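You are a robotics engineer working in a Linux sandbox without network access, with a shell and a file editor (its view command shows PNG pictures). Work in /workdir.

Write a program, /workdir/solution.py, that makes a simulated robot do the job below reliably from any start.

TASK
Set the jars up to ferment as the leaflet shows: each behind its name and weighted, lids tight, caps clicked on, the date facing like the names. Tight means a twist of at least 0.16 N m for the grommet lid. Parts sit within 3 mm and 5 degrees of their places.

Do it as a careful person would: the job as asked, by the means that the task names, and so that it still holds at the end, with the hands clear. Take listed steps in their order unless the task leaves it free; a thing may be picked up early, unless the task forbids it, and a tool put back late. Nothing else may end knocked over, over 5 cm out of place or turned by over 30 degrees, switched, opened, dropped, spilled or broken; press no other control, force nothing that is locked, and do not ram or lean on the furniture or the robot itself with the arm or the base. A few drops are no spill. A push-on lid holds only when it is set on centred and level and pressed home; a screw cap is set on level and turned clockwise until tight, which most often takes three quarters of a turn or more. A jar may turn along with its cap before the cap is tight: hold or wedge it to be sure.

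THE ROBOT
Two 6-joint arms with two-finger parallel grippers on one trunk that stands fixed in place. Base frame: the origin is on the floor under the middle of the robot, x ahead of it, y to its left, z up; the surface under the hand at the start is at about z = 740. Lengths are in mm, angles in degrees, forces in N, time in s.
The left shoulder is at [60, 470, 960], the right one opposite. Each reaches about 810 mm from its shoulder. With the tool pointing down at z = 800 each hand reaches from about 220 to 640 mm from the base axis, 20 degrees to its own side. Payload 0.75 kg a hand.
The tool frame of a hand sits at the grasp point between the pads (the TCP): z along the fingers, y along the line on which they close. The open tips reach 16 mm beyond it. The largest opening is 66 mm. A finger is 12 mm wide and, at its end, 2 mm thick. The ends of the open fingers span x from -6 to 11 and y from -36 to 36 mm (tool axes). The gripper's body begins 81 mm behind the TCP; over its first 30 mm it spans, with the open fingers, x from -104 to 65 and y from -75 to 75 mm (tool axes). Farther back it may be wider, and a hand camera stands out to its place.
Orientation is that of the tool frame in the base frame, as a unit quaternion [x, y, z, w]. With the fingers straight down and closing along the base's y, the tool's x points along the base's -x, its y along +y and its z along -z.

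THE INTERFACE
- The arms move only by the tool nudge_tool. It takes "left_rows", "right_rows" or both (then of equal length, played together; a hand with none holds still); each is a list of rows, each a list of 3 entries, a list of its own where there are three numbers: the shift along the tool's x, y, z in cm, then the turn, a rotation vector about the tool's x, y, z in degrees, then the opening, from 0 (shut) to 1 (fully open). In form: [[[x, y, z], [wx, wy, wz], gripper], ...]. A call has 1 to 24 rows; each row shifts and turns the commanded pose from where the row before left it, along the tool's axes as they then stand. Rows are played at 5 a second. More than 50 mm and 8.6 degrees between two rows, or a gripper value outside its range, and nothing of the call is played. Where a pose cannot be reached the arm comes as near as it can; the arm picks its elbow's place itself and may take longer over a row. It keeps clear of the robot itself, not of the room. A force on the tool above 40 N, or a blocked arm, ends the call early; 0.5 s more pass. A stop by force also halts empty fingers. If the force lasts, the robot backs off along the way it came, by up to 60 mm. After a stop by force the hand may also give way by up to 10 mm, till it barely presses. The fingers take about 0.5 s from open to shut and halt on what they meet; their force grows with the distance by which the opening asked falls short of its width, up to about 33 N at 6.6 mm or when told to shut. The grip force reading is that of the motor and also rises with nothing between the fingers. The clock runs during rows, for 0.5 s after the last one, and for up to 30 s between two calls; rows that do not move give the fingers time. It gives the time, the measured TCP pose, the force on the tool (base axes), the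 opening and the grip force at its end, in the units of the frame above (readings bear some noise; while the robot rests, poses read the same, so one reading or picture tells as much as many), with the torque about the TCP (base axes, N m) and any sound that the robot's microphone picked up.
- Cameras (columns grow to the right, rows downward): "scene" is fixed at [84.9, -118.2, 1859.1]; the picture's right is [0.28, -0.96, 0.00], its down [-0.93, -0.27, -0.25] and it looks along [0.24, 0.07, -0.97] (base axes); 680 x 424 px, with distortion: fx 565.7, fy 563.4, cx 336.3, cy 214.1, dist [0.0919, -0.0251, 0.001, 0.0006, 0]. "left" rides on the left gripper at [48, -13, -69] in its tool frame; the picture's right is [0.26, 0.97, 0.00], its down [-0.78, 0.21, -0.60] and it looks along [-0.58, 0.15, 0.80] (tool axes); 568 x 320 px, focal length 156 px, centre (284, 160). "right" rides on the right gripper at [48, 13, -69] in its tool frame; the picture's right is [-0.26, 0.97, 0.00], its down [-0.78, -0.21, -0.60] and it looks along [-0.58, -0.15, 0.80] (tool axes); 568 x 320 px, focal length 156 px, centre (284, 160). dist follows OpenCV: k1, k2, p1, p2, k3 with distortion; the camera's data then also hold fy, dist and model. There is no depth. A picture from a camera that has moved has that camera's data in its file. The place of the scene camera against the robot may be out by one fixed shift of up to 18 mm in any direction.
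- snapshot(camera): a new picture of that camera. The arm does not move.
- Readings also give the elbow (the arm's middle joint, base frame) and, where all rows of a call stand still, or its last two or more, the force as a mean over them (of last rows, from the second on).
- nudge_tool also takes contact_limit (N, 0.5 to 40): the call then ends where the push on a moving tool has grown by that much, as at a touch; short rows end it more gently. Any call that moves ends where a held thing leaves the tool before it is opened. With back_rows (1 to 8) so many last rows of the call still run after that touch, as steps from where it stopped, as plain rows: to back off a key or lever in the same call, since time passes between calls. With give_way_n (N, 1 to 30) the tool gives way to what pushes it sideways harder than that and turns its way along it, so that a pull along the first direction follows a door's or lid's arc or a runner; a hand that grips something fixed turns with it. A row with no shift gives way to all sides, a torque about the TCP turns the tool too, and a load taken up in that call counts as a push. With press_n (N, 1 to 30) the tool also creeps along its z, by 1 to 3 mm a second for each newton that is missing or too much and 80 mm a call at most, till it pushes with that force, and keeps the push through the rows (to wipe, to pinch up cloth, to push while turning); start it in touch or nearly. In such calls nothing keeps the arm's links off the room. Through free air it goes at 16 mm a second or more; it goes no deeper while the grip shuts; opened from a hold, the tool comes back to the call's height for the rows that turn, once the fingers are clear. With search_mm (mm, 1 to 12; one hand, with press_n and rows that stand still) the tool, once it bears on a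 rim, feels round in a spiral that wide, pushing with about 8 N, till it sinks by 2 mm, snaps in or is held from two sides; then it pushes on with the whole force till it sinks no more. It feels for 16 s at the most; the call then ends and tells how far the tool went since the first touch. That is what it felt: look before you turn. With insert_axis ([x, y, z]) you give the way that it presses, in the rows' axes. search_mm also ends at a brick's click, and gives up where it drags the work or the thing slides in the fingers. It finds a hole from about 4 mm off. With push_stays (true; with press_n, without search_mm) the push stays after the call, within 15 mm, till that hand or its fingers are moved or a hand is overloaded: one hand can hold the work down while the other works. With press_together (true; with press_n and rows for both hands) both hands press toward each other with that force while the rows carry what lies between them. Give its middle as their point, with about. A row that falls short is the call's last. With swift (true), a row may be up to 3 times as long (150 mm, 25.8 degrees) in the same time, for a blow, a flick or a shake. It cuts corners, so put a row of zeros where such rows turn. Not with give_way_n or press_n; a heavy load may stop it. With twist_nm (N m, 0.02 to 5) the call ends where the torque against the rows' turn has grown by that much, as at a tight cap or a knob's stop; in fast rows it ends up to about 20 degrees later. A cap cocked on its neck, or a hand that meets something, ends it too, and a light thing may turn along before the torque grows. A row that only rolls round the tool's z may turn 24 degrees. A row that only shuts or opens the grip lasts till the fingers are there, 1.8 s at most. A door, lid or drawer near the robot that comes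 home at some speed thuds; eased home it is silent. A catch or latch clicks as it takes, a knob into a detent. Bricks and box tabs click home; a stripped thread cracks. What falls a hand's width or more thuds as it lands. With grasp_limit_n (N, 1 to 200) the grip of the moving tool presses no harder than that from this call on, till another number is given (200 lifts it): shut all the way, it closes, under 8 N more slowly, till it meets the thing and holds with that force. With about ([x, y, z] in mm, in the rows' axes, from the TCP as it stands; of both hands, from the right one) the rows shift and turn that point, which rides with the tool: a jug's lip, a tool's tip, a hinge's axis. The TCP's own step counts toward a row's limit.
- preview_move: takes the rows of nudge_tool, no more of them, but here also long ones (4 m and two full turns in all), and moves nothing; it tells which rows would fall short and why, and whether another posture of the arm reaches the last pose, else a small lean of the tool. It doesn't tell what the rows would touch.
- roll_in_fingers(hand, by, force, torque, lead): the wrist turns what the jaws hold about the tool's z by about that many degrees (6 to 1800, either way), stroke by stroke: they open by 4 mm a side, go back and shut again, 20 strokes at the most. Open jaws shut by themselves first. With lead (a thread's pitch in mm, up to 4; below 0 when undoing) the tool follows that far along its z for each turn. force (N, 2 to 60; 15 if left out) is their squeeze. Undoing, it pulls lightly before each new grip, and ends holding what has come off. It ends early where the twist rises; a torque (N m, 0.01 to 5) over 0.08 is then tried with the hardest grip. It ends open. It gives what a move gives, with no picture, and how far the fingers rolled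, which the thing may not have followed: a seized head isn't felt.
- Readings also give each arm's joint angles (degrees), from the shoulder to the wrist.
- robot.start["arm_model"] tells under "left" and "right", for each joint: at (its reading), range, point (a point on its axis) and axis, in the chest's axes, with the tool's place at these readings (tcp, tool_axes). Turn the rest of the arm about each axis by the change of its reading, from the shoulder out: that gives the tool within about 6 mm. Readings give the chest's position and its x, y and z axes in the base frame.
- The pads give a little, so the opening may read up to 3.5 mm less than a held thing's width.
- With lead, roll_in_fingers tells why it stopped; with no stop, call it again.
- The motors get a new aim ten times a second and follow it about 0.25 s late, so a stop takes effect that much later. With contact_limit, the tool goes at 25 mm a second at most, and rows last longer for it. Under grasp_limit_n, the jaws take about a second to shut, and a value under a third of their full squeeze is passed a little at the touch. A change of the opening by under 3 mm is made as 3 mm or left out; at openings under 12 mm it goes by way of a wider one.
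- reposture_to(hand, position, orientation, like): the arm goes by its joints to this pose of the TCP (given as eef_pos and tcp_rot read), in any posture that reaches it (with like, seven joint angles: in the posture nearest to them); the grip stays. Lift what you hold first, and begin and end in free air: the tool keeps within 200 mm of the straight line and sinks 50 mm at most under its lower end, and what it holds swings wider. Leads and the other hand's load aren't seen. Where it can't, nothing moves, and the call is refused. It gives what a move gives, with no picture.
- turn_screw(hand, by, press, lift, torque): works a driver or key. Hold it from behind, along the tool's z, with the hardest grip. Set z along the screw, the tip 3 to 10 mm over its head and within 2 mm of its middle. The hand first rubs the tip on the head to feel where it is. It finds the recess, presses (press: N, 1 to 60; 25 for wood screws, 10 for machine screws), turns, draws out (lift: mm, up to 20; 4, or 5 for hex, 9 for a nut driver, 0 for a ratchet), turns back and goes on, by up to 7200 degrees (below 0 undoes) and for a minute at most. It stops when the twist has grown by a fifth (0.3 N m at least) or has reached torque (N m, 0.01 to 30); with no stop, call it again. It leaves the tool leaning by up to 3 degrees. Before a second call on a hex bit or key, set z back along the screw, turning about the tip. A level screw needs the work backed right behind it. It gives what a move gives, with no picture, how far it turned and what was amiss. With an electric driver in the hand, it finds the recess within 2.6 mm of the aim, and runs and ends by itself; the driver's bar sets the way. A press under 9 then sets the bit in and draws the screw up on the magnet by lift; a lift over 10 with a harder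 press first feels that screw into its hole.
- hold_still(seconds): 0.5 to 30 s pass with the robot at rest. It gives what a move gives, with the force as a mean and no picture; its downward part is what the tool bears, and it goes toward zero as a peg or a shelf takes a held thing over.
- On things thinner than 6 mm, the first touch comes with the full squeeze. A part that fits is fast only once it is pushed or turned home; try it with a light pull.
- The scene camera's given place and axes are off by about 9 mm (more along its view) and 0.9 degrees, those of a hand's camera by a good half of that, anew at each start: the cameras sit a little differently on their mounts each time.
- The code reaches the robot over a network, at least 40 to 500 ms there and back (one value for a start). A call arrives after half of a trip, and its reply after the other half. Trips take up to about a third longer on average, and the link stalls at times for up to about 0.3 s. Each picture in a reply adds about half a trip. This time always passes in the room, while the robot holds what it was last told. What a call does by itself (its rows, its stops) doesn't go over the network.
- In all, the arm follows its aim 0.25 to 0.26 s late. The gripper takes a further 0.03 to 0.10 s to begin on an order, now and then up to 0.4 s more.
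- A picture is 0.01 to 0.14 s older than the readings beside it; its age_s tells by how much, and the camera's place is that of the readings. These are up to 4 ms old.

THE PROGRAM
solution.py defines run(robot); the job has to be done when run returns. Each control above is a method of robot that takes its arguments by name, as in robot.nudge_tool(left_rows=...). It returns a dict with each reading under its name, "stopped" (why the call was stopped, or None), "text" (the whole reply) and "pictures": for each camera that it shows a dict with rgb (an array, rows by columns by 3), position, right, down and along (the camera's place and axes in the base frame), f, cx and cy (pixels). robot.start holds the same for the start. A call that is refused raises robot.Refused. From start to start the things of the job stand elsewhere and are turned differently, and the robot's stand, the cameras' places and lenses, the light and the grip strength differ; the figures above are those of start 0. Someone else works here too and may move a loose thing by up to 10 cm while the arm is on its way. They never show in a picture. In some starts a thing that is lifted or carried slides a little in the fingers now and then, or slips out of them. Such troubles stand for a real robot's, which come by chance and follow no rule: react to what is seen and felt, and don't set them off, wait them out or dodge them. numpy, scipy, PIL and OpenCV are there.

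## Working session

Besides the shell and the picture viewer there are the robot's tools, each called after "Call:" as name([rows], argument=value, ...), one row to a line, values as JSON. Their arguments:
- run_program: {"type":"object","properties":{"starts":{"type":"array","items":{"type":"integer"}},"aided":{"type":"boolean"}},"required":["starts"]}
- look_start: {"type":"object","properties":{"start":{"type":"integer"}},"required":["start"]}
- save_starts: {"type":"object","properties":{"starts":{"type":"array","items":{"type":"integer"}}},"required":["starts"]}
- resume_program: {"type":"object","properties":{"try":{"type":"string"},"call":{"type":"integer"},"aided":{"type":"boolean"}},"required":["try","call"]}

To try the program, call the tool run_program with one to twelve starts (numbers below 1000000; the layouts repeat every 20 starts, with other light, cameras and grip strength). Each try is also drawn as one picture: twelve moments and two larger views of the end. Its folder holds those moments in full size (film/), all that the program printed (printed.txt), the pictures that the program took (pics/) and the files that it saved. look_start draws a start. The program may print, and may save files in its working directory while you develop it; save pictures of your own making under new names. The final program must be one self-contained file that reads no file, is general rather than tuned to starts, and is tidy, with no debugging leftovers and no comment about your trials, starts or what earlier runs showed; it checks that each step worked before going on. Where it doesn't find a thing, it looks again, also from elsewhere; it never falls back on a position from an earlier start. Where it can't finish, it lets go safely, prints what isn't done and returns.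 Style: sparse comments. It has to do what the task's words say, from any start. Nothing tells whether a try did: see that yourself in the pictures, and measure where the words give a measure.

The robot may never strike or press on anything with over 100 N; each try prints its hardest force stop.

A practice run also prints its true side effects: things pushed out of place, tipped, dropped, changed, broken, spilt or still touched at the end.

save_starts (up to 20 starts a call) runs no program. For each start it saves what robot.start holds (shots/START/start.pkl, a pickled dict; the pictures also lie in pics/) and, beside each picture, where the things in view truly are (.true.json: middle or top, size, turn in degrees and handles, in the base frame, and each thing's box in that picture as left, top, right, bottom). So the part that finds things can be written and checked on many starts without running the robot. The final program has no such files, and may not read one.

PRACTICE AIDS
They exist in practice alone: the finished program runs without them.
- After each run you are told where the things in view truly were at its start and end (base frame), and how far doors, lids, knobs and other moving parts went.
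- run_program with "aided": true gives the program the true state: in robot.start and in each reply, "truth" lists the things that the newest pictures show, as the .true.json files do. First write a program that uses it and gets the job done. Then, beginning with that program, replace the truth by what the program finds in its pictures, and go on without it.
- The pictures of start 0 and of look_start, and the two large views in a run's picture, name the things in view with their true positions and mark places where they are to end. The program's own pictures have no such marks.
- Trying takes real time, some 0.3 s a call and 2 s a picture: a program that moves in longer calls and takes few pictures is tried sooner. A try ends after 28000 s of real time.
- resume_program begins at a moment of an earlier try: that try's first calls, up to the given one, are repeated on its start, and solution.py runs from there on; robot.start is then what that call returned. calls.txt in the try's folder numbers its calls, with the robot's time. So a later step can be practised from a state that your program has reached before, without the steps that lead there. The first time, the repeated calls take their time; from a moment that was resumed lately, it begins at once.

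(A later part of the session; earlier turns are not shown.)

View /workdir/view/m_scene0.png

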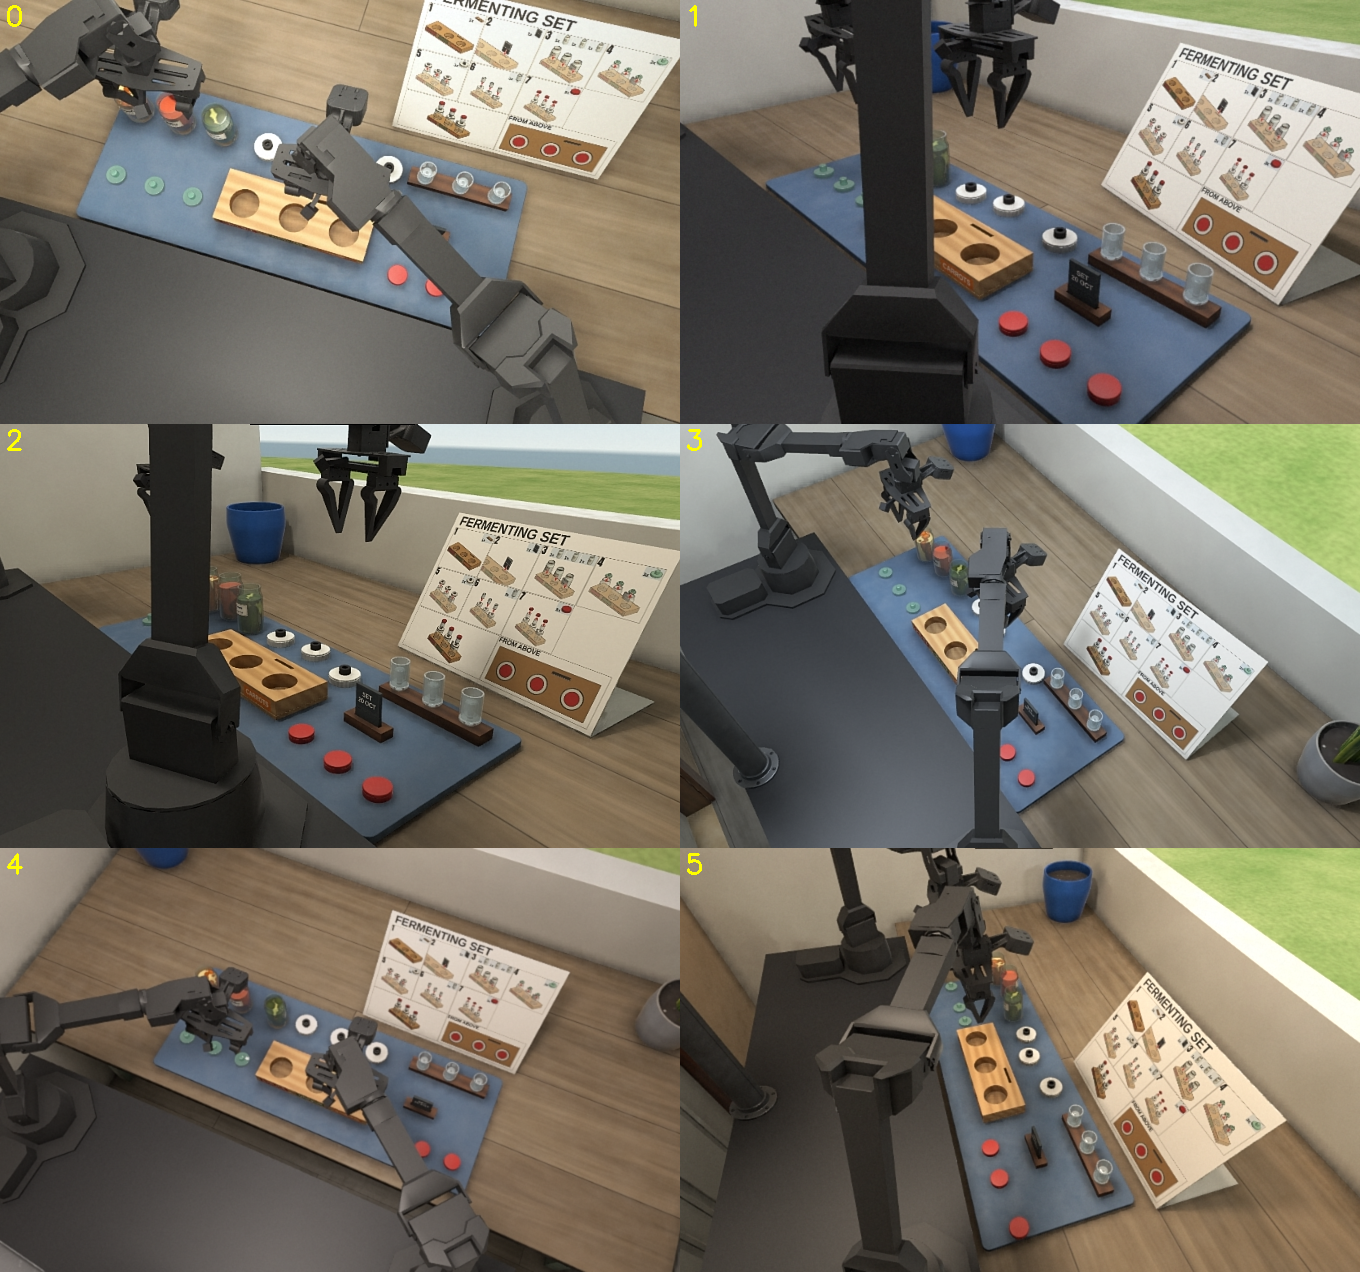

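View /workdir/view/m_scene1.png

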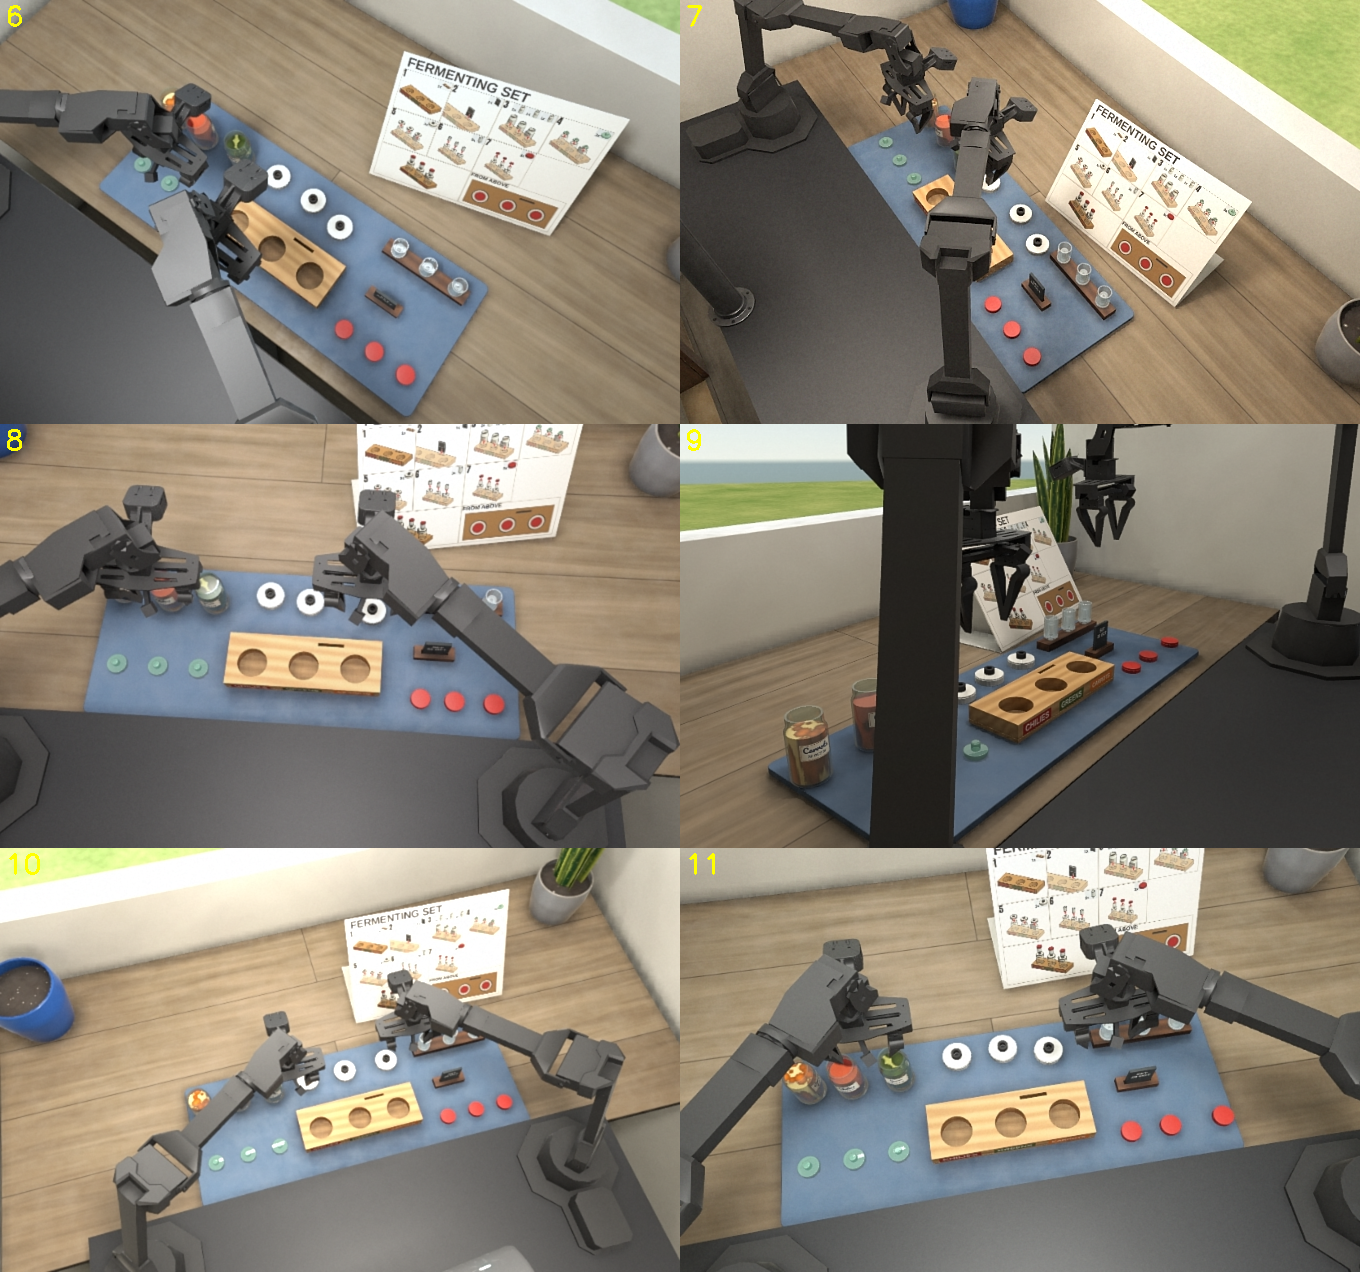

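View /workdir/view/m_scene2.png

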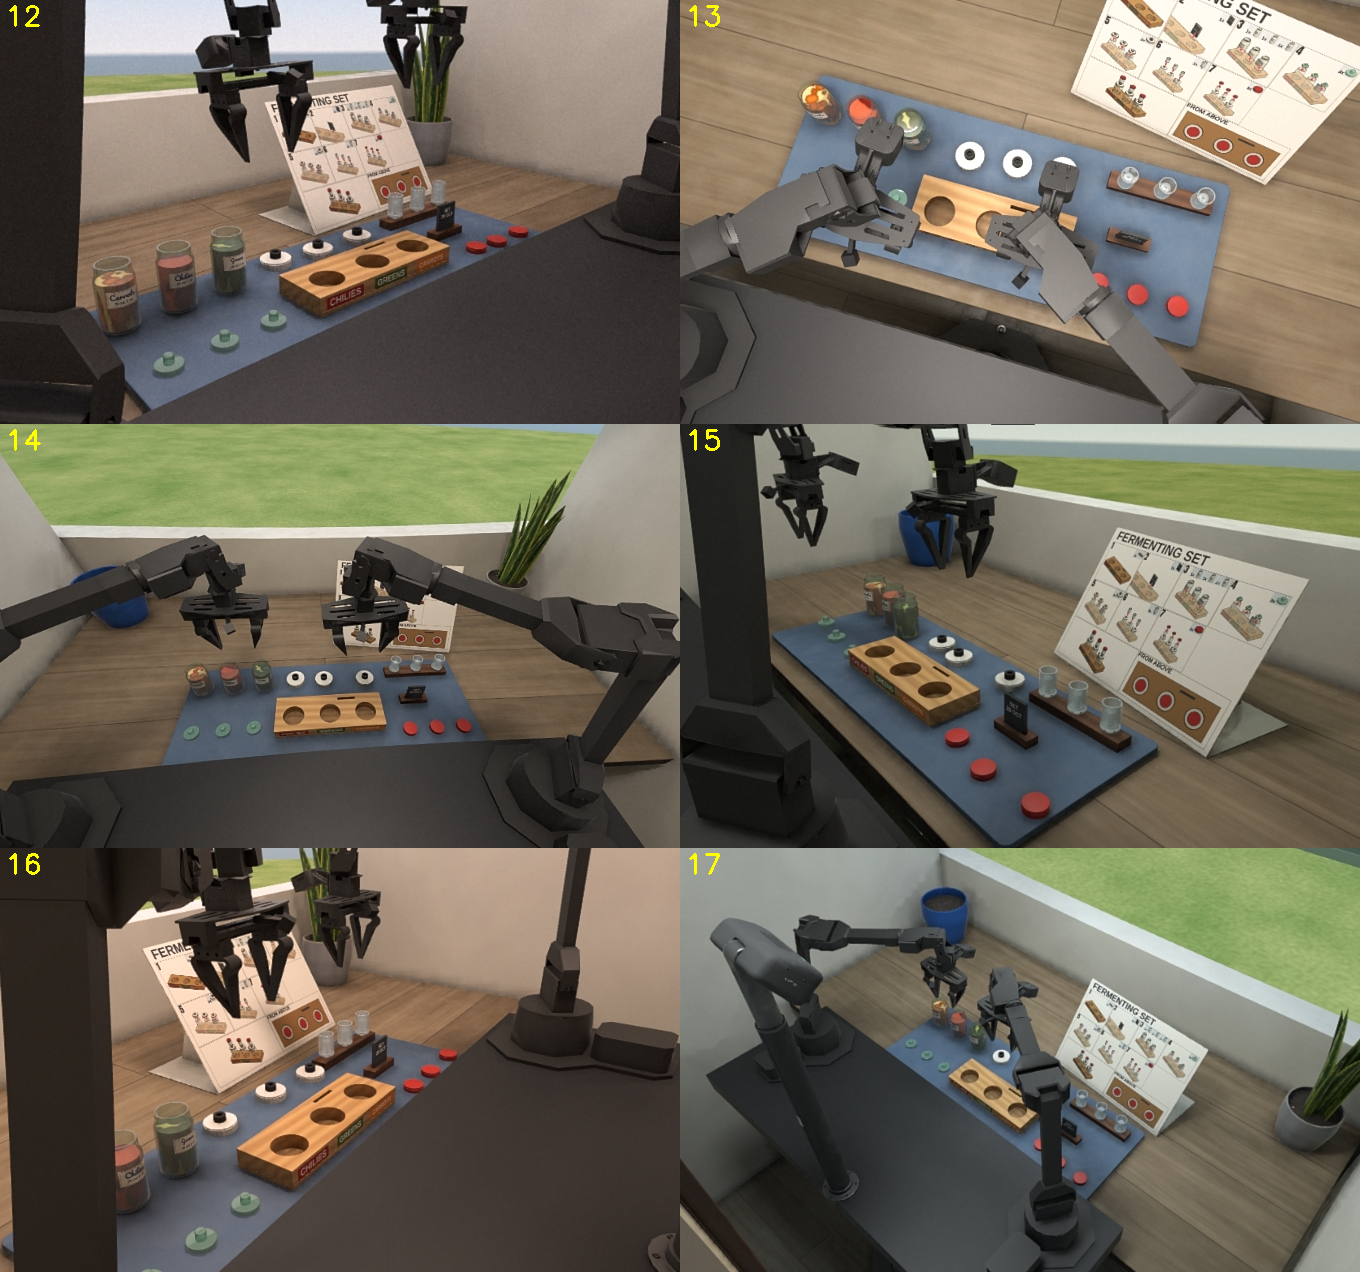

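```bash
cd /workdir; cat > dev/crop.py <<'E'
import sys, cv2
f,x0,y0,x1,y1,s=sys.argv[1],*map(int,sys.argv[2:7])
im=cv2.imread(f)[y0:y1,x0:x1]
cv2.imwrite(sys.argv[7] if len(sys.argv)>7 else 'view/crop.png',cv2.resize(im,None,fx=s,fy=s,interpolation=cv2.INTER_CUBIC))
E
python3 dev/crop.py shots/2/pics/000_scene.png 390 80 680 320 4
```

```text
(no output)
```

View /workdir/view/crop.png

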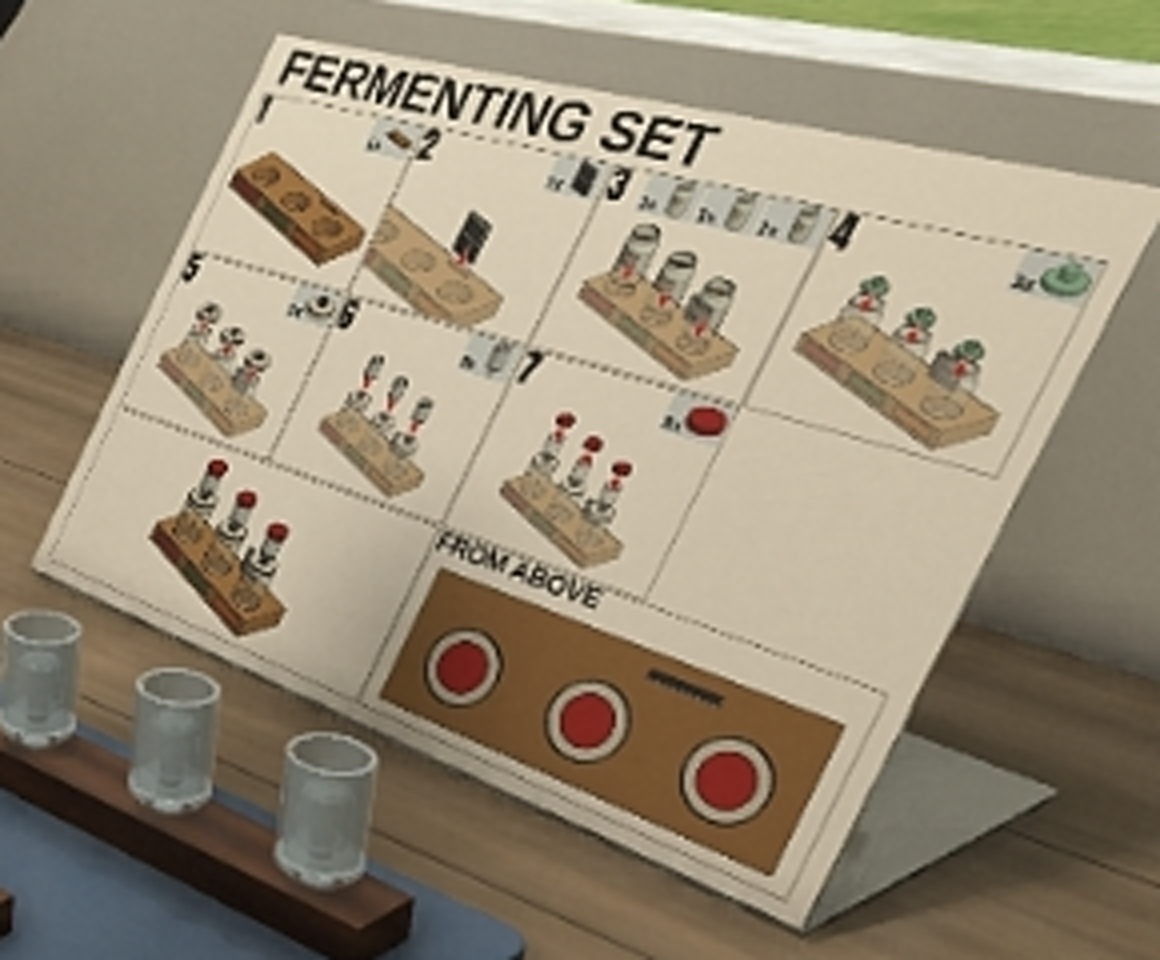

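```bash
cd /workdir; cat > solution.py <<'E'
import numpy as np, time, os, pickle, sys
from scipy.spatial.transform import Rotation as Rot
def down(yaw=0,tilt=0):
    return Rot.from_euler('z',yaw,degrees=True)*Rot.from_euler('y',180-tilt,degrees=True)
def run(robot):
    print(os.getcwd(), os.listdir('.'), sys.version, os.cpu_count(), [m for m in dir(robot) if m[0]!='_'])
    s=robot.start
    print(s.keys()); print(s.get('truth'))
    t=time.time()
    r=robot.nudge_tool(right_rows=[[[0,0,0],[0,0,0],1]]*2); print(r['text'], list(r['pictures']), time.time()-t); print({k:v for k,v in r.items() if k not in('pictures','text')})
    t=time.time()
    r=robot.nudge_tool(right_rows=[[[0,0,2],[0,0,0],1]]*2); print(r['text'], list(r['pictures']), time.time()-t)
    t=time.time()
    r=robot.nudge_tool(right_rows=[[[0,0,0],[0,0,0],1]]*2); print(r['text'], list(r['pictures']), time.time()-t)
    t=time.time()
    r=robot.nudge_tool(right_rows=[[[0,0,-2],[0,0,0],1]]*2); print(r['text'], list(r['pictures']), time.time()-t)
    t=time.time()
    r=robot.hold_still(seconds=1); print(r['text'], list(r['pictures']), time.time()-t)
    t=time.time()
    r=robot.snapshot(camera='right'); print(r['text'], list(r['pictures']), time.time()-t)
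    r=robot.preview_move(right_rows=[[[-30,30,10],[0,0,0],1]]); print(r)
    for hand,p,q in [('left',[300,380,900],down(0)),('right',[300,-250,900],down(0)),('right',[330,-50,860],down(0)),('right',[400,-240,860],down(0,20)),('right',[280,-205,850],down(0,50)),
         ('right',[520,-230,950],down(0,90)),('right',[300,-300,950],down(0)),('left',[320,120,850],down(0)),('left',[400,330,900],down(0)),('left',[280,300,820],down(0))]:
        t=time.time()
        try:
            r=robot.reposture_to(hand=hand,position=p,orientation=q.as_quat().tolist()); print(p,q.as_quat(),r['text'], time.time()-t)
        except robot.Refused as e:
            print('refused',p,e); continue
        r=robot.snapshot(camera=hand)
E
```

```text
(no output)
```

Call:
run_program(starts=[0], aided=true)

```text
start 0: the program ran to its end; ended at 27 s after 27 calls; force stops 0; side effects: none; picture: runs/003_start0/film.png
truly, at the start (base frame, mm): chili jar middle [435.0, 335.0, 804.0], turned -90.0 degrees; glass weight middle [290.0, 420.0, 765.0], turned -90.0 degrees; airlock middle [455.0, -170.0, 791.0], turned -90.0 degrees; mustard green jar middle [435.0, 245.0, 804.0], turned -90.0 degrees; glass weight middle [290.0, 340.0, 765.0], turned -90.0 degrees; airlock middle [455.0, -240.0, 791.0], turned -90.0 degrees; carrot jar middle [435.0, 425.0, 804.0], turned -90.0 degrees; glass weight middle [290.0, 260.0, 765.0], turned -90.0 degrees; airlock middle [455.0, -310.0, 791.0], turned -90.0 degrees; date slate middle [350.0, -205.0, 789.0], turned -90.0 degrees; grommet lid middle [432.0, 149.0, 767.0], turned -7.0 degrees; dust cap middle [255.0, -170.0, 760.0], turned -90.0 degrees; grommet lid middle [431.0, 39.0, 767.0], turned 125.0 degrees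; dust cap middle [255.0, -245.0, 760.0], turned -90.0 degrees; grommet lid middle [454.0, -97.0, 767.0], turned -113.0 degrees; dust cap middle [252.0, -350.0, 760.0], turned 67.0 degrees
truly, at the end (base frame, mm): chili jar middle [420.0, 309.0, 804.0], turned -90.0 degrees; glass weight middle [290.0, 420.0, 765.0], turned -90.0 degrees; airlock middle [453.0, -170.0, 791.0], turned -90.0 degrees; mustard green jar middle [434.0, 245.0, 804.0], turned -90.0 degrees; glass weight middle [290.0, 340.0, 765.0], turned -90.0 degrees; airlock middle [452.0, -240.0, 791.0], turned -90.0 degrees; carrot jar middle [435.0, 425.0, 804.0], turned -90.0 degrees; glass weight middle [289.0, 260.0, 765.0], turned -90.0 degrees; airlock middle [452.0, -310.0, 791.0], turned -90.0 degrees; date slate middle [351.0, -205.0, 789.0], turned -90.0 degrees; grommet lid middle [431.0, 149.0, 767.0], turned -7.0 degrees; dust cap middle [253.0, -169.0, 760.0], turned -90.0 degrees; grommet lid middle [429.0, 39.0, 767.0], turned 125.0 degrees; dust cap middle [252.0, -244.0, 760.0], turned -90.0 degrees; grommet lid middle [452.0, -97.0, 767.0], turned -113.0 degrees; dust cap middle [249.0, -349.0, 760.0], turned 67.0 degrees

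chest position: [0.1, 0.1, 960.0]
chest axes: [[1.0, 0.0, 0.0], [0.0, 1.0, 0.0], [0.0, 0.0, 1.0]] 2.5585720539093018
[320, 120, 850] [0.000000e+00 1.000000e+00 0.000000e+00 6.123234e-17] clock: 23.6
left_eef_pos: [316.6, 126.0, 843.3]
left_tcp_rot: [0.003, 1.0, 0.009, -0.008]
left_contact_force: [-1.1, 2.6, 0.1]
left_wrist_torque: [-0.06, -0.04, -0.03]
left_opening: 65.9
left_finger_force: 0.0
left_joint angles: [53.2, 25.2, 0.0, 97.7, 0.2, 58.4, 52.7]
left_elbow: [169.2, 324.0, 1206.1]
right_eef_pos: [298.6, -299.7, 943.8]
right_tcp_rot: [-0.001, 1.0, -0.006, -0.009]
right_contact_force: [1.6, 2.1, 0.8]
right_wrist_torque: [-0.04, 0.0, -0.03]
right_opening: 65.9
right_finger_force: 0.1
right_joint angles: [35.5, -6.9, 0.0, 120.8, 0.0, 67.3, 35.4]
right_elbow: [78.9, -457.0, 1265.1]
chest position: [0.1, 0.1, 960.0]
chest axes: [[1.0, 0.0, 0.0], [0.0, 1.0, 0.0], [0.0, 0.0, 1.0]] 1.2827224731445312
[400, 330, 900] [0.000000e+00 1.000000e+00 0.000000e+00 6.123234e-17] clock: 25.2
left_eef_pos: [398.7, 329.3, 891.0]
left_tcp_rot: [-0.002, 1.0, 0.004, -0.012]
left_contact_force: [2.4, -1.3, -1.4]
left_wrist_torque: [-0.02, -0.03, 0.05]
left_opening: 65.9
left_finger_force: 0.0
left_joint angles: [22.5, 10.7, 0.0, 110.0, 0.1, 60.8, 22.6]
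left_elbow: [165.0, 426.0, 1244.0]
right_eef_pos: [298.5, -299.8, 943.7]
right_tcp_rot: [-0.001, 1.0, -0.006, -0.009]
right_contact_force: [1.5, 1.3, 0.5]
right_wrist_torque: [-0.03, 0.0, -0.03]
right_opening: 65.9
right_finger_force: 0.0
right_joint angles: [35.5, -6.9, 0.0, 120.8, 0.0, 67.3, 35.4]
right_elbow: [78.9, -457.0, 1265.1]
chest position: [0.1, 0.1, 960.0]
chest axes: [[1.0, 0.0, 0.0], [0.0, 1.0, 0.0], [0.0, 0.0, 1.0]] 1.867384910583496
[280, 300, 820] [0.000000e+00 1.000000e+00 0.000000e+00 6.123234e-17] clock: 26.9
left_eef_pos: [279.4, 302.7, 815.5]
left_tcp_rot: [0.001, 1.0, 0.006, -0.01]
left_contact_force: [1.3, -0.7, -0.8]
left_wrist_torque: [0.06, 0.02, -0.03]
left_opening: 65.9
left_finger_force: 0.0
left_joint angles: [37.3, 6.8, 0.0, 135.0, 0.2, 39.6, 37.0]
left_elbow: [135.0, 412.8, 1251.0]
right_eef_pos: [298.4, -300.0, 943.7]
right_tcp_rot: [-0.001, 1.0, -0.006, -0.009]
right_contact_force: [1.0, 1.4, -0.4]
right_wrist_torque: [-0.03, 0.0, -0.04]
right_opening: 65.9
right_finger_force: 0.1
right_joint angles: [35.5, -6.9, 0.0, 120.9, 0.0, 67.3, 35.4]
right_elbow: [78.9, -457.0, 1265.1]
chest position: [0.1, 0.1, 960.0]
chest axes: [[1.0, 0.0, 0.0], [0.0, 1.0, 0.0], [0.0, 0.0, 1.0]] 1.0246632099151611
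```

```bash
cd /workdir; ls -R runs/003_start0 | head -80; head -c 7000 runs/003_start0/printed.txt; cat runs/003_start0/calls.txt | cut -c1-200
```

```text
runs/003_start0:
calls.txt
film
film.png
pics
printed.txt
solution.py

runs/003_start0/film:
00_0s.png
01_0s.png
02_6s.png
03_6s.png
04_12s.png
05_12s.png
06_18s.png
07_18s.png
08_24s.png
09_24s.png
10_27s.png
11_27s.png

runs/003_start0/pics:
000_left.json
000_left.png
000_right.json
000_right.png
000_scene.json
000_scene.png
007_right.json
007_right.png
010_left.json
010_left.png
012_right.json
012_right.png
015_right.json
015_right.png
017_right.json
017_right.png
019_right.json
019_right.png
022_right.json
022_right.png
024_right.json
024_right.png
027_left.json
027_left.png
029_left.json
029_left.png
031_left.json
031_left.png
/workdir/runs/003_start0 ['.link', 'solution.py', 'printed.txt', 'pics'] 3.13.15 (main, Aug  5 2026, 12:25:43) [GCC 15.3.0] 2 ['Refused', 'start']
dict_keys(['stopped', 'text', 'clock', 'left_eef_pos', 'left_tcp_rot', 'left_contact_force', 'left_wrist_torque', 'left_opening', 'left_finger_force', 'left_joint angles', 'left_elbow', 'right_eef_pos', 'right_tcp_rot', 'right_contact_force', 'right_wrist_torque', 'right_opening', 'right_finger_force', 'right_joint angles', 'right_elbow', 'chest position', 'chest axes', 'truth', 'pictures', 'arm_model'])
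[{'name': 'chili jar', 'centre': [435.0, 335.0, 804.0], 'size': [56.0, 56.0, 100.0], 'yaw': -90.0, 'tilt': 0, 'foot_top_z': [754.0, 854.0]}, {'name': 'glass weight', 'centre': [290.0, 420.0, 765.0], 'size': [38.0, 38.0, 22.0], 'yaw': -90.0, 'tilt': 0, 'foot_top_z': [754.0, 776.0]}, {'name': 'airlock', 'centre': [455.0, -170.0, 791.0], 'size': [32.0, 32.0, 66.0], 'yaw': -90.0, 'tilt': 0, 'foot_top_z': [758.0, 824.0]}, {'name': 'mustard green jar', 'centre': [435.0, 245.0, 804.0], 'size': [56.0, 56.0, 100.0], 'yaw': -90.0, 'tilt': 0, 'foot_top_z': [754.0, 854.0]}, {'name': 'glass weight', 'centre': [290.0, 340.0, 765.0], 'size': [38.0, 38.0, 22.0], 'yaw': -90.0, 'tilt': 0, 'foot_top_z': [754.0, 776.0]}, {'name': 'airlock', 'centre': [455.0, -240.0, 791.0], 'size': [32.0, 32.0, 66.0], 'yaw': -90.0, 'tilt': 0, 'foot_top_z': [758.0, 824.0]}, {'name': 'carrot jar', 'centre': [435.0, 425.0, 804.0], 'size': [56.0, 56.0, 100.0], 'yaw': -90.0, 'tilt': 0, 'foot_top_z': [754.0, 854.0]}, {'name': 'glass weight', 'centre': [290.0, 260.0, 765.0], 'size': [38.0, 38.0, 22.0], 'yaw': -90.0, 'tilt': 0, 'foot_top_z': [754.0, 776.0]}, {'name': 'airlock', 'centre': [455.0, -310.0, 791.0], 'size': [32.0, 32.0, 66.0], 'yaw': -90.0, 'tilt': 0, 'foot_top_z': [758.0, 824.0]}, {'name': 'date slate', 'centre': [350.0, -205.0, 789.0], 'size': [50.0, 6.0, 70.0], 'yaw': -90.0, 'tilt': 0, 'foot_top_z': [754.0, 824.0]}, {'name': 'grommet lid', 'centre': [432.0, 149.0, 767.0], 'size': [56.0, 56.0, 27.0], 'yaw': -7.0, 'tilt': 0, 'foot_top_z': [754.0, 781.0]}, {'name': 'dust cap', 'centre': [255.0, -170.0, 760.0], 'size': [38.0, 38.0, 12.0], 'yaw': -90.0, 'tilt': 0, 'foot_top_z': [754.0, 766.0]}, {'name': 'grommet lid', 'centre': [431.0, 39.0, 767.0], 'size': [56.0, 56.0, 27.0], 'yaw': 125.0, 'tilt': 0, 'foot_top_z':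 [754.0, 781.0]}, {'name': 'dust cap', 'centre': [255.0, -245.0, 760.0], 'size': [38.0, 38.0, 12.0], 'yaw': -90.0, 'tilt': 0, 'foot_top_z': [754.0, 766.0]}, {'name': 'grommet lid', 'centre': [454.0, -97.0, 767.0], 'size': [56.0, 56.0, 27.0], 'yaw': -113.0, 'tilt': 0, 'foot_top_z': [754.0, 781.0]}, {'name': 'dust cap', 'centre': [252.0, -350.0, 760.0], 'size': [38.0, 38.0, 12.0], 'yaw': 67.0, 'tilt': 0, 'foot_top_z': [754.0, 766.0]}]
clock: 1.0
left_eef_pos: [346.8, 233.6, 1082.6]
left_tcp_rot: [0.002, 1.0, 0.006, -0.009]
left_contact_force: [0.0, 0.0, -0.1]
left_mean force: [-0.13, 0.12, 0.13]
left_wrist_torque: [0.03, -0.02, -0.01]
left_opening: 65.9
left_finger_force: 0.0
left_joint angles: [39.4, 3.4, 0.0, 81.6, 0.1, 96.3, 39.2]
left_elbow: [119.8, 421.0, 1256.1]
right_eef_pos: [285.7, -33.8, 1062.1]
right_tcp_rot: [-0.003, 1.0, -0.01, -0.006]
right_contact_force: [-0.7, -1.5, -1.1]
right_mean force: [-0.74, -2.17, -0.79]
right_wrist_torque: [0.04, 0.02, -0.03]
right_opening: 65.9
right_finger_force: 0.0
right_joint angles: [62.6, 31.1, 0.0, 44.2, 0.1, 106.1, 62.1]
right_elbow: [155.0, -287.0, 1185.9]
right joints allow a turn about the tool's z of: [110.0, -230.0]
chest position: [0.1, 0.1, 960.0]
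chest axes: [[1.0, 0.0, 0.0], [0.0, 1.0, 0.0], [0.0, 0.0, 1.0]] [] 0.7934579849243164
{'stopped': None, 'clock': 1.0, 'left_eef_pos': [346.8, 233.6, 1082.6], 'left_tcp_rot': [0.002, 1.0, 0.006, -0.009], 'left_contact_force': [0.0, 0.0, -0.1], 'left_mean force': [-0.13, 0.12, 0.13], 'left_wrist_torque': [0.03, -0.02, -0.01], 'left_opening': 65.9, 'left_finger_force': 0.0, 'left_joint angles': [39.4, 3.4, 0.0, 81.6, 0.1, 96.3, 39.2], 'left_elbow': [119.8, 421.0, 1256.1], 'right_eef_pos': [285.7, -33.8, 1062.1], 'right_tcp_rot': [-0.003, 1.0, -0.01, -0.006], 'right_contact_force': [-0.7, -1.5, -1.1], 'right_mean force': [-0.74, -2.17, -0.79], 'right_wrist_torque': [0.04, 0.02, -0.03], 'right_opening': 65.9, 'right_finger_force': 0.0, 'right_joint angles': [62.6, 31.1, 0.0, 44.2, 0.1, 106.1, 62.1], 'right_elbow': [155.0, -287.0, 1185.9], "right joints allow a turn about the tool's z of": [110.0, -230.0], 'chest position': [0.1, 0.1, 960.0], 'chest axes': [[1.0, 0.0, 0.0], [0.0, 1.0, 0.0], [0.0, 0.0, 1.0]], 'truth': [{'name': 'chili jar', 'centre': [435.0, 335.0, 804.0], 'size': [56.0, 56.0, 100.0], 'yaw': -90.0, 'tilt': 0, 'foot_top_z': [754.0, 854.0]}, {'name': 'glass weight', 'centre': [290.0, 420.0, 765.0], 'size': [38.0, 38.0, 22.0], 'yaw': -90.0, 'tilt': 0, 'foot_top_z': [754.0, 776.0]}, {'name': 'airlock', 'centre': [455.0, -170.0, 791.0], 'size': [32.0, 32.0, 66.0], 'yaw': -90.0, 'tilt': 0, 'foot_top_z': [758.0, 824.0]}, {'name': 'mustard green jar', 'centre': [435.0, 245.0, 804.0], 'size': [56.0, 56.0, 100.0], 'yaw': -90.0, 'tilt': 0, 'foot_top_z': [754.0, 854.0]}, {'name': 'glass weight', 'centre': [290.0, 340.0, 765.0], 'size': [38.0, 38.0, 22.0], 'yaw': -90.0, 'tilt': 0, 'foot_top_z': [754.0, 776.0]}, {'name': 'airlock', 'centre': [455.0, -240.0, 791.0], 'size': [32.0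, 32.0, 66.0], 'yaw': -90.0, 'tilt': 0, 'foot_top_z': [758.0, 824.0]}, {'name': 'carrot jar', 'centre': [435.0, 425.0, 804.0], 'size': [56.0, 56.0, 100.0], 'yaw': -90.0, 'tilt': 0, 'foot_top_z': [754.0, 854.0]}, {'name': 'glass weight', 'centre': [290.0, 260.0, 765.0], 'size': [38.0, 38.0, 22.0], 'yaw': -90.0, 'tilt': 0, 'foot_top_z': [754.0, 776.0]}, {'name': 'airlock', 'centre': [455.0, -310.0, 791.0], 'size': [32.0, 32.0, 66.0], 'yaw': -90.0, 'tilt': 0, 'foot_top_z': [758.0, 824.0]}, {'name': 'date slate', 'centre': [350.0, -205.0, 789.0], 'size': [50.0, 6.0, 70.0], 'yaw': -90.0, 'tilt': 0, 'foot_top_z': [754.0, 824.0]}, {'name': 'grommet lid', 'centre': [432.0, 149.0, 767.0], 'size': [56.0, 56.0, 27.0], 'yaw': -7.0, 'tilt': 0, 'foot_top_z': [754.0, 781.0]}, {'name': 'dust cap', 'centre': [255.0, -170.0, 760.0], 'size': [38.0, 38.0, 12.0], 'yaw': -90.0, 'tilt': 0, 'foot_top_z': [754.0, 766.0]}, {'name': 'grommet lid', 'centre': [431.0, 39.0, 767.0], 'size': [56.0, 56.0, 27.0], 'yaw': 125.0, 'tilt': 0, 'foot_top_z': [754.0, 781.0]}, {'name': 'dust cap', 'centre': [255.0, -245.0, 760.0], 'size': [38.0, 38.0, 12.0], 'yaw': -90.0, 'tilt': 0, 'foot_top_z': [754.0, 766.0]}, {'name': 'grommet lid', 'centre': [454.0, -97.0, 767.0], 'size': [56.0, 56.0, 27.0], 'yaw': -113.0, 'tilt': 0, 'foot_top_z': [754.0, 781.0]}, {'name': 'dust cap', 'centre': [252.0, -350.0, 760.0], 'size': [38.0, 38.0, 12.0], 'yaw': 67.0, 'tilt': 0, 'foot_top_z': [754.0, 766.0]}]}
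clock: 2.0
left_eef_pos: [346.8, 233.6, 1082.6]
left_tcp_rot: [0.002, 1.0, 0.006, -0.009]
left_contact_force: [0.1, -1.0, 0.1]
left_wrist1 1.0 s nudge_tool
2 2.0 s nudge_tool
3 3.0 s nudge_tool
4 4.1 s nudge_tool
5 5.7 s hold_still
6 5.8 s snapshot
7 6.0 s preview_move
8 7.9 s reposture_to
9 8.0 s snapshot
10 10.4 s reposture_to
11 10.5 s snapshot
12 12.2 s reposture_to
13 12.4 s snapshot
14 14.1 s reposture_to
15 14.2 s snapshot
16 16.2 s reposture_to
17 16.3 s snapshot
18 18.2 s reposture_to
19 18.4 s snapshot
20 21.8 s reposture_to
21 21.9 s snapshot
22 23.6 s reposture_to
23 23.7 s snapshot
24 25.2 s reposture_to
25 25.5 s snapshot
26 26.9 s reposture_to
27 27.0 s snapshot
```

View /workdir/runs/003_start0/film.png

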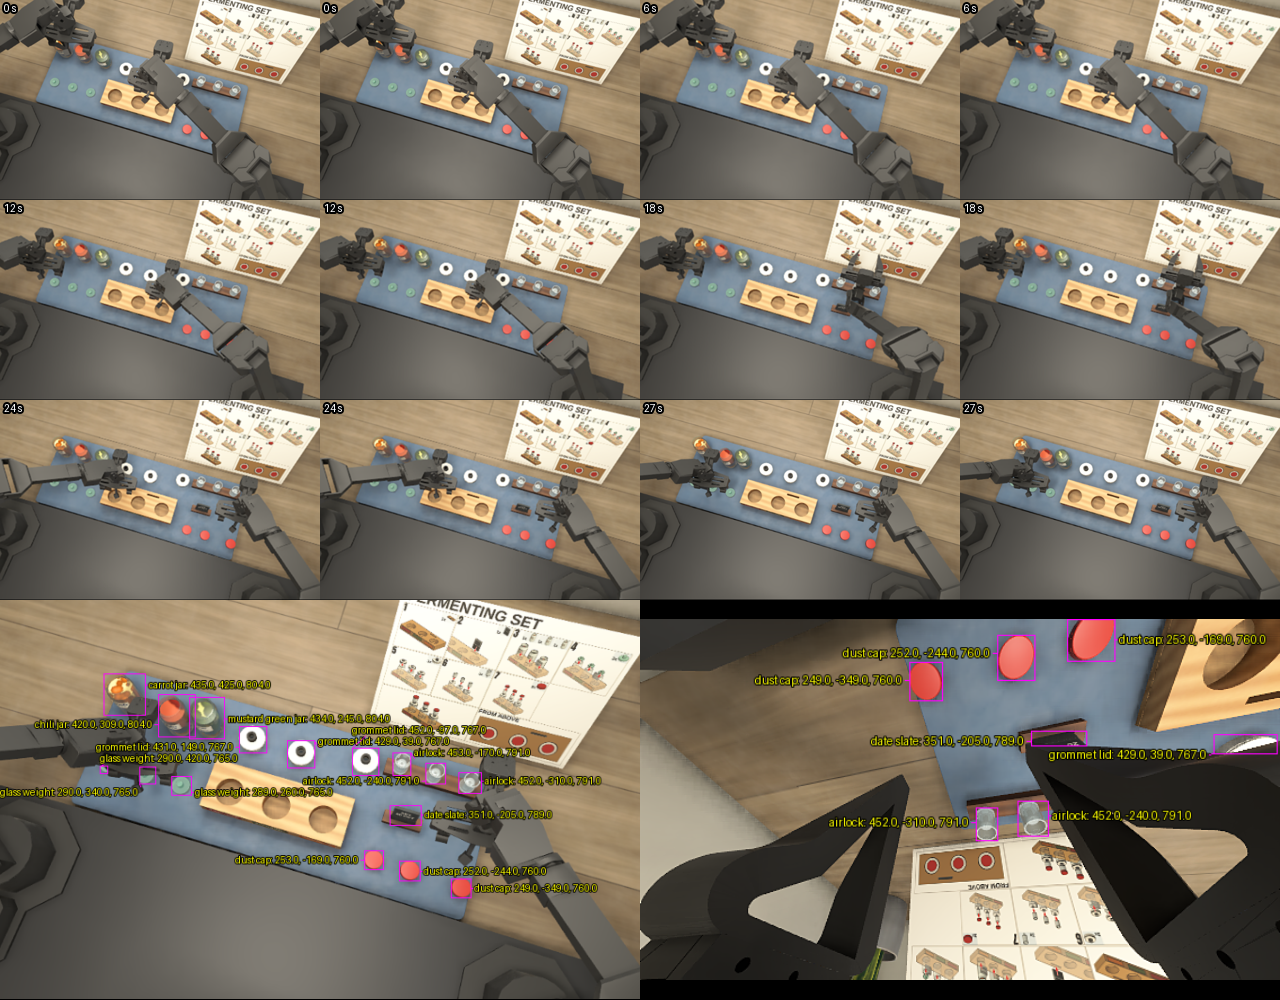

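```bash
cd /workdir; grep -v "^{'stopped': None, 'clock'\|^\[{'name\|^left_\|chest pos\|elbow\|opening\|finger_f" runs/003_start0/printed.txt | cut -c1-400 | sed -n 3,125p; cat > dev/tile.py <<'E'
import sys, cv2, numpy as np, os
out,n,s=sys.argv[1],int(sys.argv[2]),float(sys.argv[3])
ims=[]
for f in sys.argv[4:]:
    im=cv2.imread(f); im=cv2.resize(im,None,fx=s,fy=s,interpolation=cv2.INTER_CUBIC if s>1 else cv2.INTER_AREA)
    cv2.putText(im,os.path.basename(f)[:-4],(5,18),0,0.55,(0,255,255),2); ims.append(im)
H=max(i.shape[0] for i in ims); W=max(i.shape[1] for i in ims)
ims=[np.pad(i,((0,H-i.shape[0]),(0,W-i.shape[1]),(0,0))) for i in ims]
while len(ims)%n: ims.append(np.zeros_like(ims[0]))
cv2.imwrite(out,np.vstack([np.hstack(ims[k:k+n]) for k in range(0,len(ims),n)]))
E
cd runs/003_start0/pics; python3 /workdir/dev/tile.py /workdir/view/t.png 2 1.4 015_right.png 017_right.png 019_right.png 022_right.png 027_left.png 029_left.png 031_left.png 012_right.png
```

```text
right_eef_pos: [285.7, -33.8, 1062.1]
right_tcp_rot: [-0.003, 1.0, -0.01, -0.006]
right_contact_force: [-0.7, -1.5, -1.1]
right_mean force: [-0.74, -2.17, -0.79]
right_wrist_torque: [0.04, 0.02, -0.03]
right_joint angles: [62.6, 31.1, 0.0, 44.2, 0.1, 106.1, 62.1]
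right joints allow a turn about the tool's z of: [110.0, -230.0]
chest axes: [[1.0, 0.0, 0.0], [0.0, 1.0, 0.0], [0.0, 0.0, 1.0]] [] 0.7934579849243164
clock: 2.0
right_eef_pos: [286.5, -32.2, 1017.0]
right_tcp_rot: [-0.005, 1.0, -0.016, -0.009]
right_contact_force: [1.9, 5.9, 1.0]
right_wrist_torque: [-0.02, 0.0, 0.0]
right_joint angles: [62.6, 29.9, 0.0, 55.1, 0.1, 97.1, 62.1]
right joints allow a turn about the tool's z of: [110.0, -230.0]
chest axes: [[1.0, 0.0, 0.0], [0.0, 1.0, 0.0], [0.0, 0.0, 1.0]] [] 0.6944727897644043
clock: 3.0
right_eef_pos: [286.3, -32.5, 1016.2]
right_tcp_rot: [-0.005, 1.0, -0.016, -0.009]
right_contact_force: [2.5, 4.5, 2.1]
right_mean force: [2.89, 5.22, 1.38]
right_wrist_torque: [-0.01, 0.01, 0.02]
right_joint angles: [62.6, 29.8, 0.0, 55.5, 0.1, 96.8, 62.1]
right joints allow a turn about the tool's z of: [110.0, -230.0]
chest axes: [[1.0, 0.0, 0.0], [0.0, 1.0, 0.0], [0.0, 0.0, 1.0]] [] 0.6652166843414307
clock: 4.1
right_eef_pos: [285.1, -34.4, 1061.6]
right_tcp_rot: [-0.004, 1.0, -0.011, -0.006]
right_contact_force: [-3.4, -4.8, -2.0]
right_wrist_torque: [0.02, 0.01, 0.02]
right_joint angles: [62.6, 30.7, 0.0, 45.1, 0.1, 105.6, 62.1]
right joints allow a turn about the tool's z of: [110.0, -230.0]
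chest axes: [[1.0, 0.0, 0.0], [0.0, 1.0, 0.0], [0.0, 0.0, 1.0]] [] 0.8459959030151367
clock: 5.7
right_eef_pos: [285.0, -34.6, 1061.9]
right_tcp_rot: [-0.004, 1.0, -0.011, -0.006]
right_contact_force: [-1.7, -4.0, -2.0]
right_mean force: [-2.16, -4.81, -2.72]
right_wrist_torque: [0.02, -0.03, 0.03]
right_joint angles: [62.6, 30.7, 0.0, 45.0, 0.1, 105.7, 62.1]
chest axes: [[1.0, 0.0, 0.0], [0.0, 1.0, 0.0], [0.0, 0.0, 1.0]] [] 1.0981144905090332
taken ['right'] 0.9345200061798096
{'stopped': None, 'text': 'right hand would fall short: row 1 (row 1: the arm is stretched; short by 400.0 mm and 0.0 degrees; no clear posture reaches the last pose from here)', 'right hand would fall short': 'row 1 (row 1: the arm is stretched; short by 400.0 mm and 0.0 degrees; no clear posture reaches the last pose from here)', 'truth': [{'name': 'chili jar', 'centre': [435.0, 335.0, 804.0], '
[300, 380, 900] [0.000000e+00 1.000000e+00 0.000000e+00 6.123234e-17] clock: 7.9
right_eef_pos: [284.9, -34.3, 1062.0]
right_tcp_rot: [-0.004, 1.0, -0.011, -0.006]
right_contact_force: [-2.0, -4.1, -2.2]
right_wrist_torque: [0.07, -0.01, 0.06]
right_joint angles: [62.7, 30.7, 0.0, 45.0, 0.1, 105.7, 62.2]
chest axes: [[1.0, 0.0, 0.0], [0.0, 1.0, 0.0], [0.0, 0.0, 1.0]] 1.3867864608764648
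[300, -250, 900] [0.000000e+00 1.000000e+00 0.000000e+00 6.123234e-17] clock: 10.4
right_eef_pos: [297.7, -250.0, 893.1]
right_tcp_rot: [-0.002, 1.0, -0.008, -0.009]
right_contact_force: [1.9, 2.1, -0.7]
right_wrist_torque: [-0.03, 0.04, -0.01]
right_joint angles: [42.8, 3.3, 0.0, 119.6, 0.1, 58.4, 42.4]
chest axes: [[1.0, 0.0, 0.0], [0.0, 1.0, 0.0], [0.0, 0.0, 1.0]] 1.7350938320159912
[330, -50, 860] [0.000000e+00 1.000000e+00 0.000000e+00 6.123234e-17] clock: 12.2
right_eef_pos: [327.3, -56.3, 850.8]
right_tcp_rot: [-0.004, 1.0, -0.01, -0.007]
right_contact_force: [-1.8, -3.3, 0.2]
right_wrist_torque: [0.04, 0.02, -0.01]
right_joint angles: [57.1, 35.5, 0.0, 78.0, 0.1, 68.1, 56.6]
chest axes: [[1.0, 0.0, 0.0], [0.0, 1.0, 0.0], [0.0, 0.0, 1.0]] 1.2673304080963135
[400, -240, 860] [0.         0.98480775 0.         0.17364818] clock: 14.1
right_eef_pos: [396.0, -240.3, 849.5]
right_tcp_rot: [0.0, 0.987, -0.008, 0.16]
right_contact_force: [2.3, 2.3, -1.5]
right_wrist_torque: [0.0, 0.03, -0.02]
right_joint angles: [40.4, 14.4, 0.0, 116.5, -20.9, 37.3, 55.8]
chest axes: [[1.0, 0.0, 0.0], [0.0, 1.0, 0.0], [0.0, 0.0, 1.0]] 1.2918634414672852
[280, -205, 850] [0.         0.90630779 0.         0.42261826] clock: 16.2
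right_eef_pos: [280.3, -206.6, 845.2]
right_tcp_rot: [0.001, 0.908, -0.007, 0.418]
right_contact_force: [0.8, 1.7, 0.8]
right_wrist_torque: [0.02, 0.07, 0.01]
right_joint angles: [75.5, 13.7, 0.0, 137.2, -77.5, 49.1, 140.2]
chest axes: [[1.0, 0.0, 0.0], [0.0, 1.0, 0.0], [0.0, 0.0, 1.0]] 3.7095673084259033
[520, -230, 950] [0.         0.70710678 0.         0.70710678] clock: 18.2
right_eef_pos: [515.9, -231.7, 940.4]
right_tcp_rot: [-0.007, 0.716, -0.007, 0.698]
right_contact_force: [-1.8, -1.3, 1.2]
right_wrist_torque: [-0.04, 0.07, -0.03]
right_joint angles: [42.9, 27.2, 0.0, 120.6, -131.6, 65.7, 155.3]
chest axes: [[1.0, 0.0, 0.0], [0.0, 1.0, 0.0], [0.0, 0.0, 1.0]] 1.4973177909851074
[300, -300, 950] [0.000000e+00 1.000000e+00 0.000000e+00 6.123234e-17] clock: 21.8
right_eef_pos: [298.9, -299.7, 943.8]
right_tcp_rot: [-0.001, 1.0, -0.007, -0.008]
right_contact_force: [1.1, 1.0, -1.2]
right_wrist_torque: [-0.01, -0.06, 0.01]
right_joint angles: [35.5, -6.8, 0.0, 120.8, -0.1, 67.3, 35.4]
chest axes: [[1.0, 0.0, 0.0], [0.0, 1.0, 0.0], [0.0, 0.0, 1.0]] 2.5585720539093018
[320, 120, 850] [0.000000e+00 1.000000e+00 0.000000e+00 6.123234e-17] clock: 23.6
right_eef_pos: [298.6, -299.7, 943.8]
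right_tcp_rot: [-0.001, 1.0, -0.006, -0.009]
right_contact_force: [1.6, 2.1, 0.8]
right_wrist_torque: [-0.04, 0.0, -0.03]
right_joint angles: [35.5, -6.9, 0.0, 120.8, 0.0, 67.3, 35.4]
chest axes: [[1.0, 0.0, 0.0], [0.0, 1.0, 0.0], [0.0, 0.0, 1.0]] 1.2827224731445312
[400, 330, 900] [0.000000e+00 1.000000e+00 0.000000e+00 6.123234e-17] clock: 25.2
right_eef_pos: [298.5, -299.8, 943.7]
right_tcp_rot: [-0.001, 1.0, -0.006, -0.009]
right_contact_force: [1.5, 1.3, 0.5]
right_wrist_torque: [-0.03, 0.0, -0.03]
right_joint angles: [35.5, -6.9, 0.0, 120.8, 0.0, 67.3, 35.4]
chest axes: [[1.0, 0.0, 0.0], [0.0, 1.0, 0.0], [0.0, 0.0, 1.0]] 1.867384910583496
[280, 300, 820] [0.000000e+00 1.000000e+00 0.000000e+00 6.123234e-17] clock: 26.9
right_eef_pos: [298.4, -300.0, 943.7]
right_tcp_rot: [-0.001, 1.0, -0.006, -0.009]
right_contact_force: [1.0, 1.4, -0.4]
right_wrist_torque: [-0.03, 0.0, -0.04]
right_joint angles: [35.5, -6.9, 0.0, 120.9, 0.0, 67.3, 35.4]
chest axes: [[1.0, 0.0, 0.0], [0.0, 1.0, 0.0], [0.0, 0.0, 1.0]] 1.0246632099151611
```

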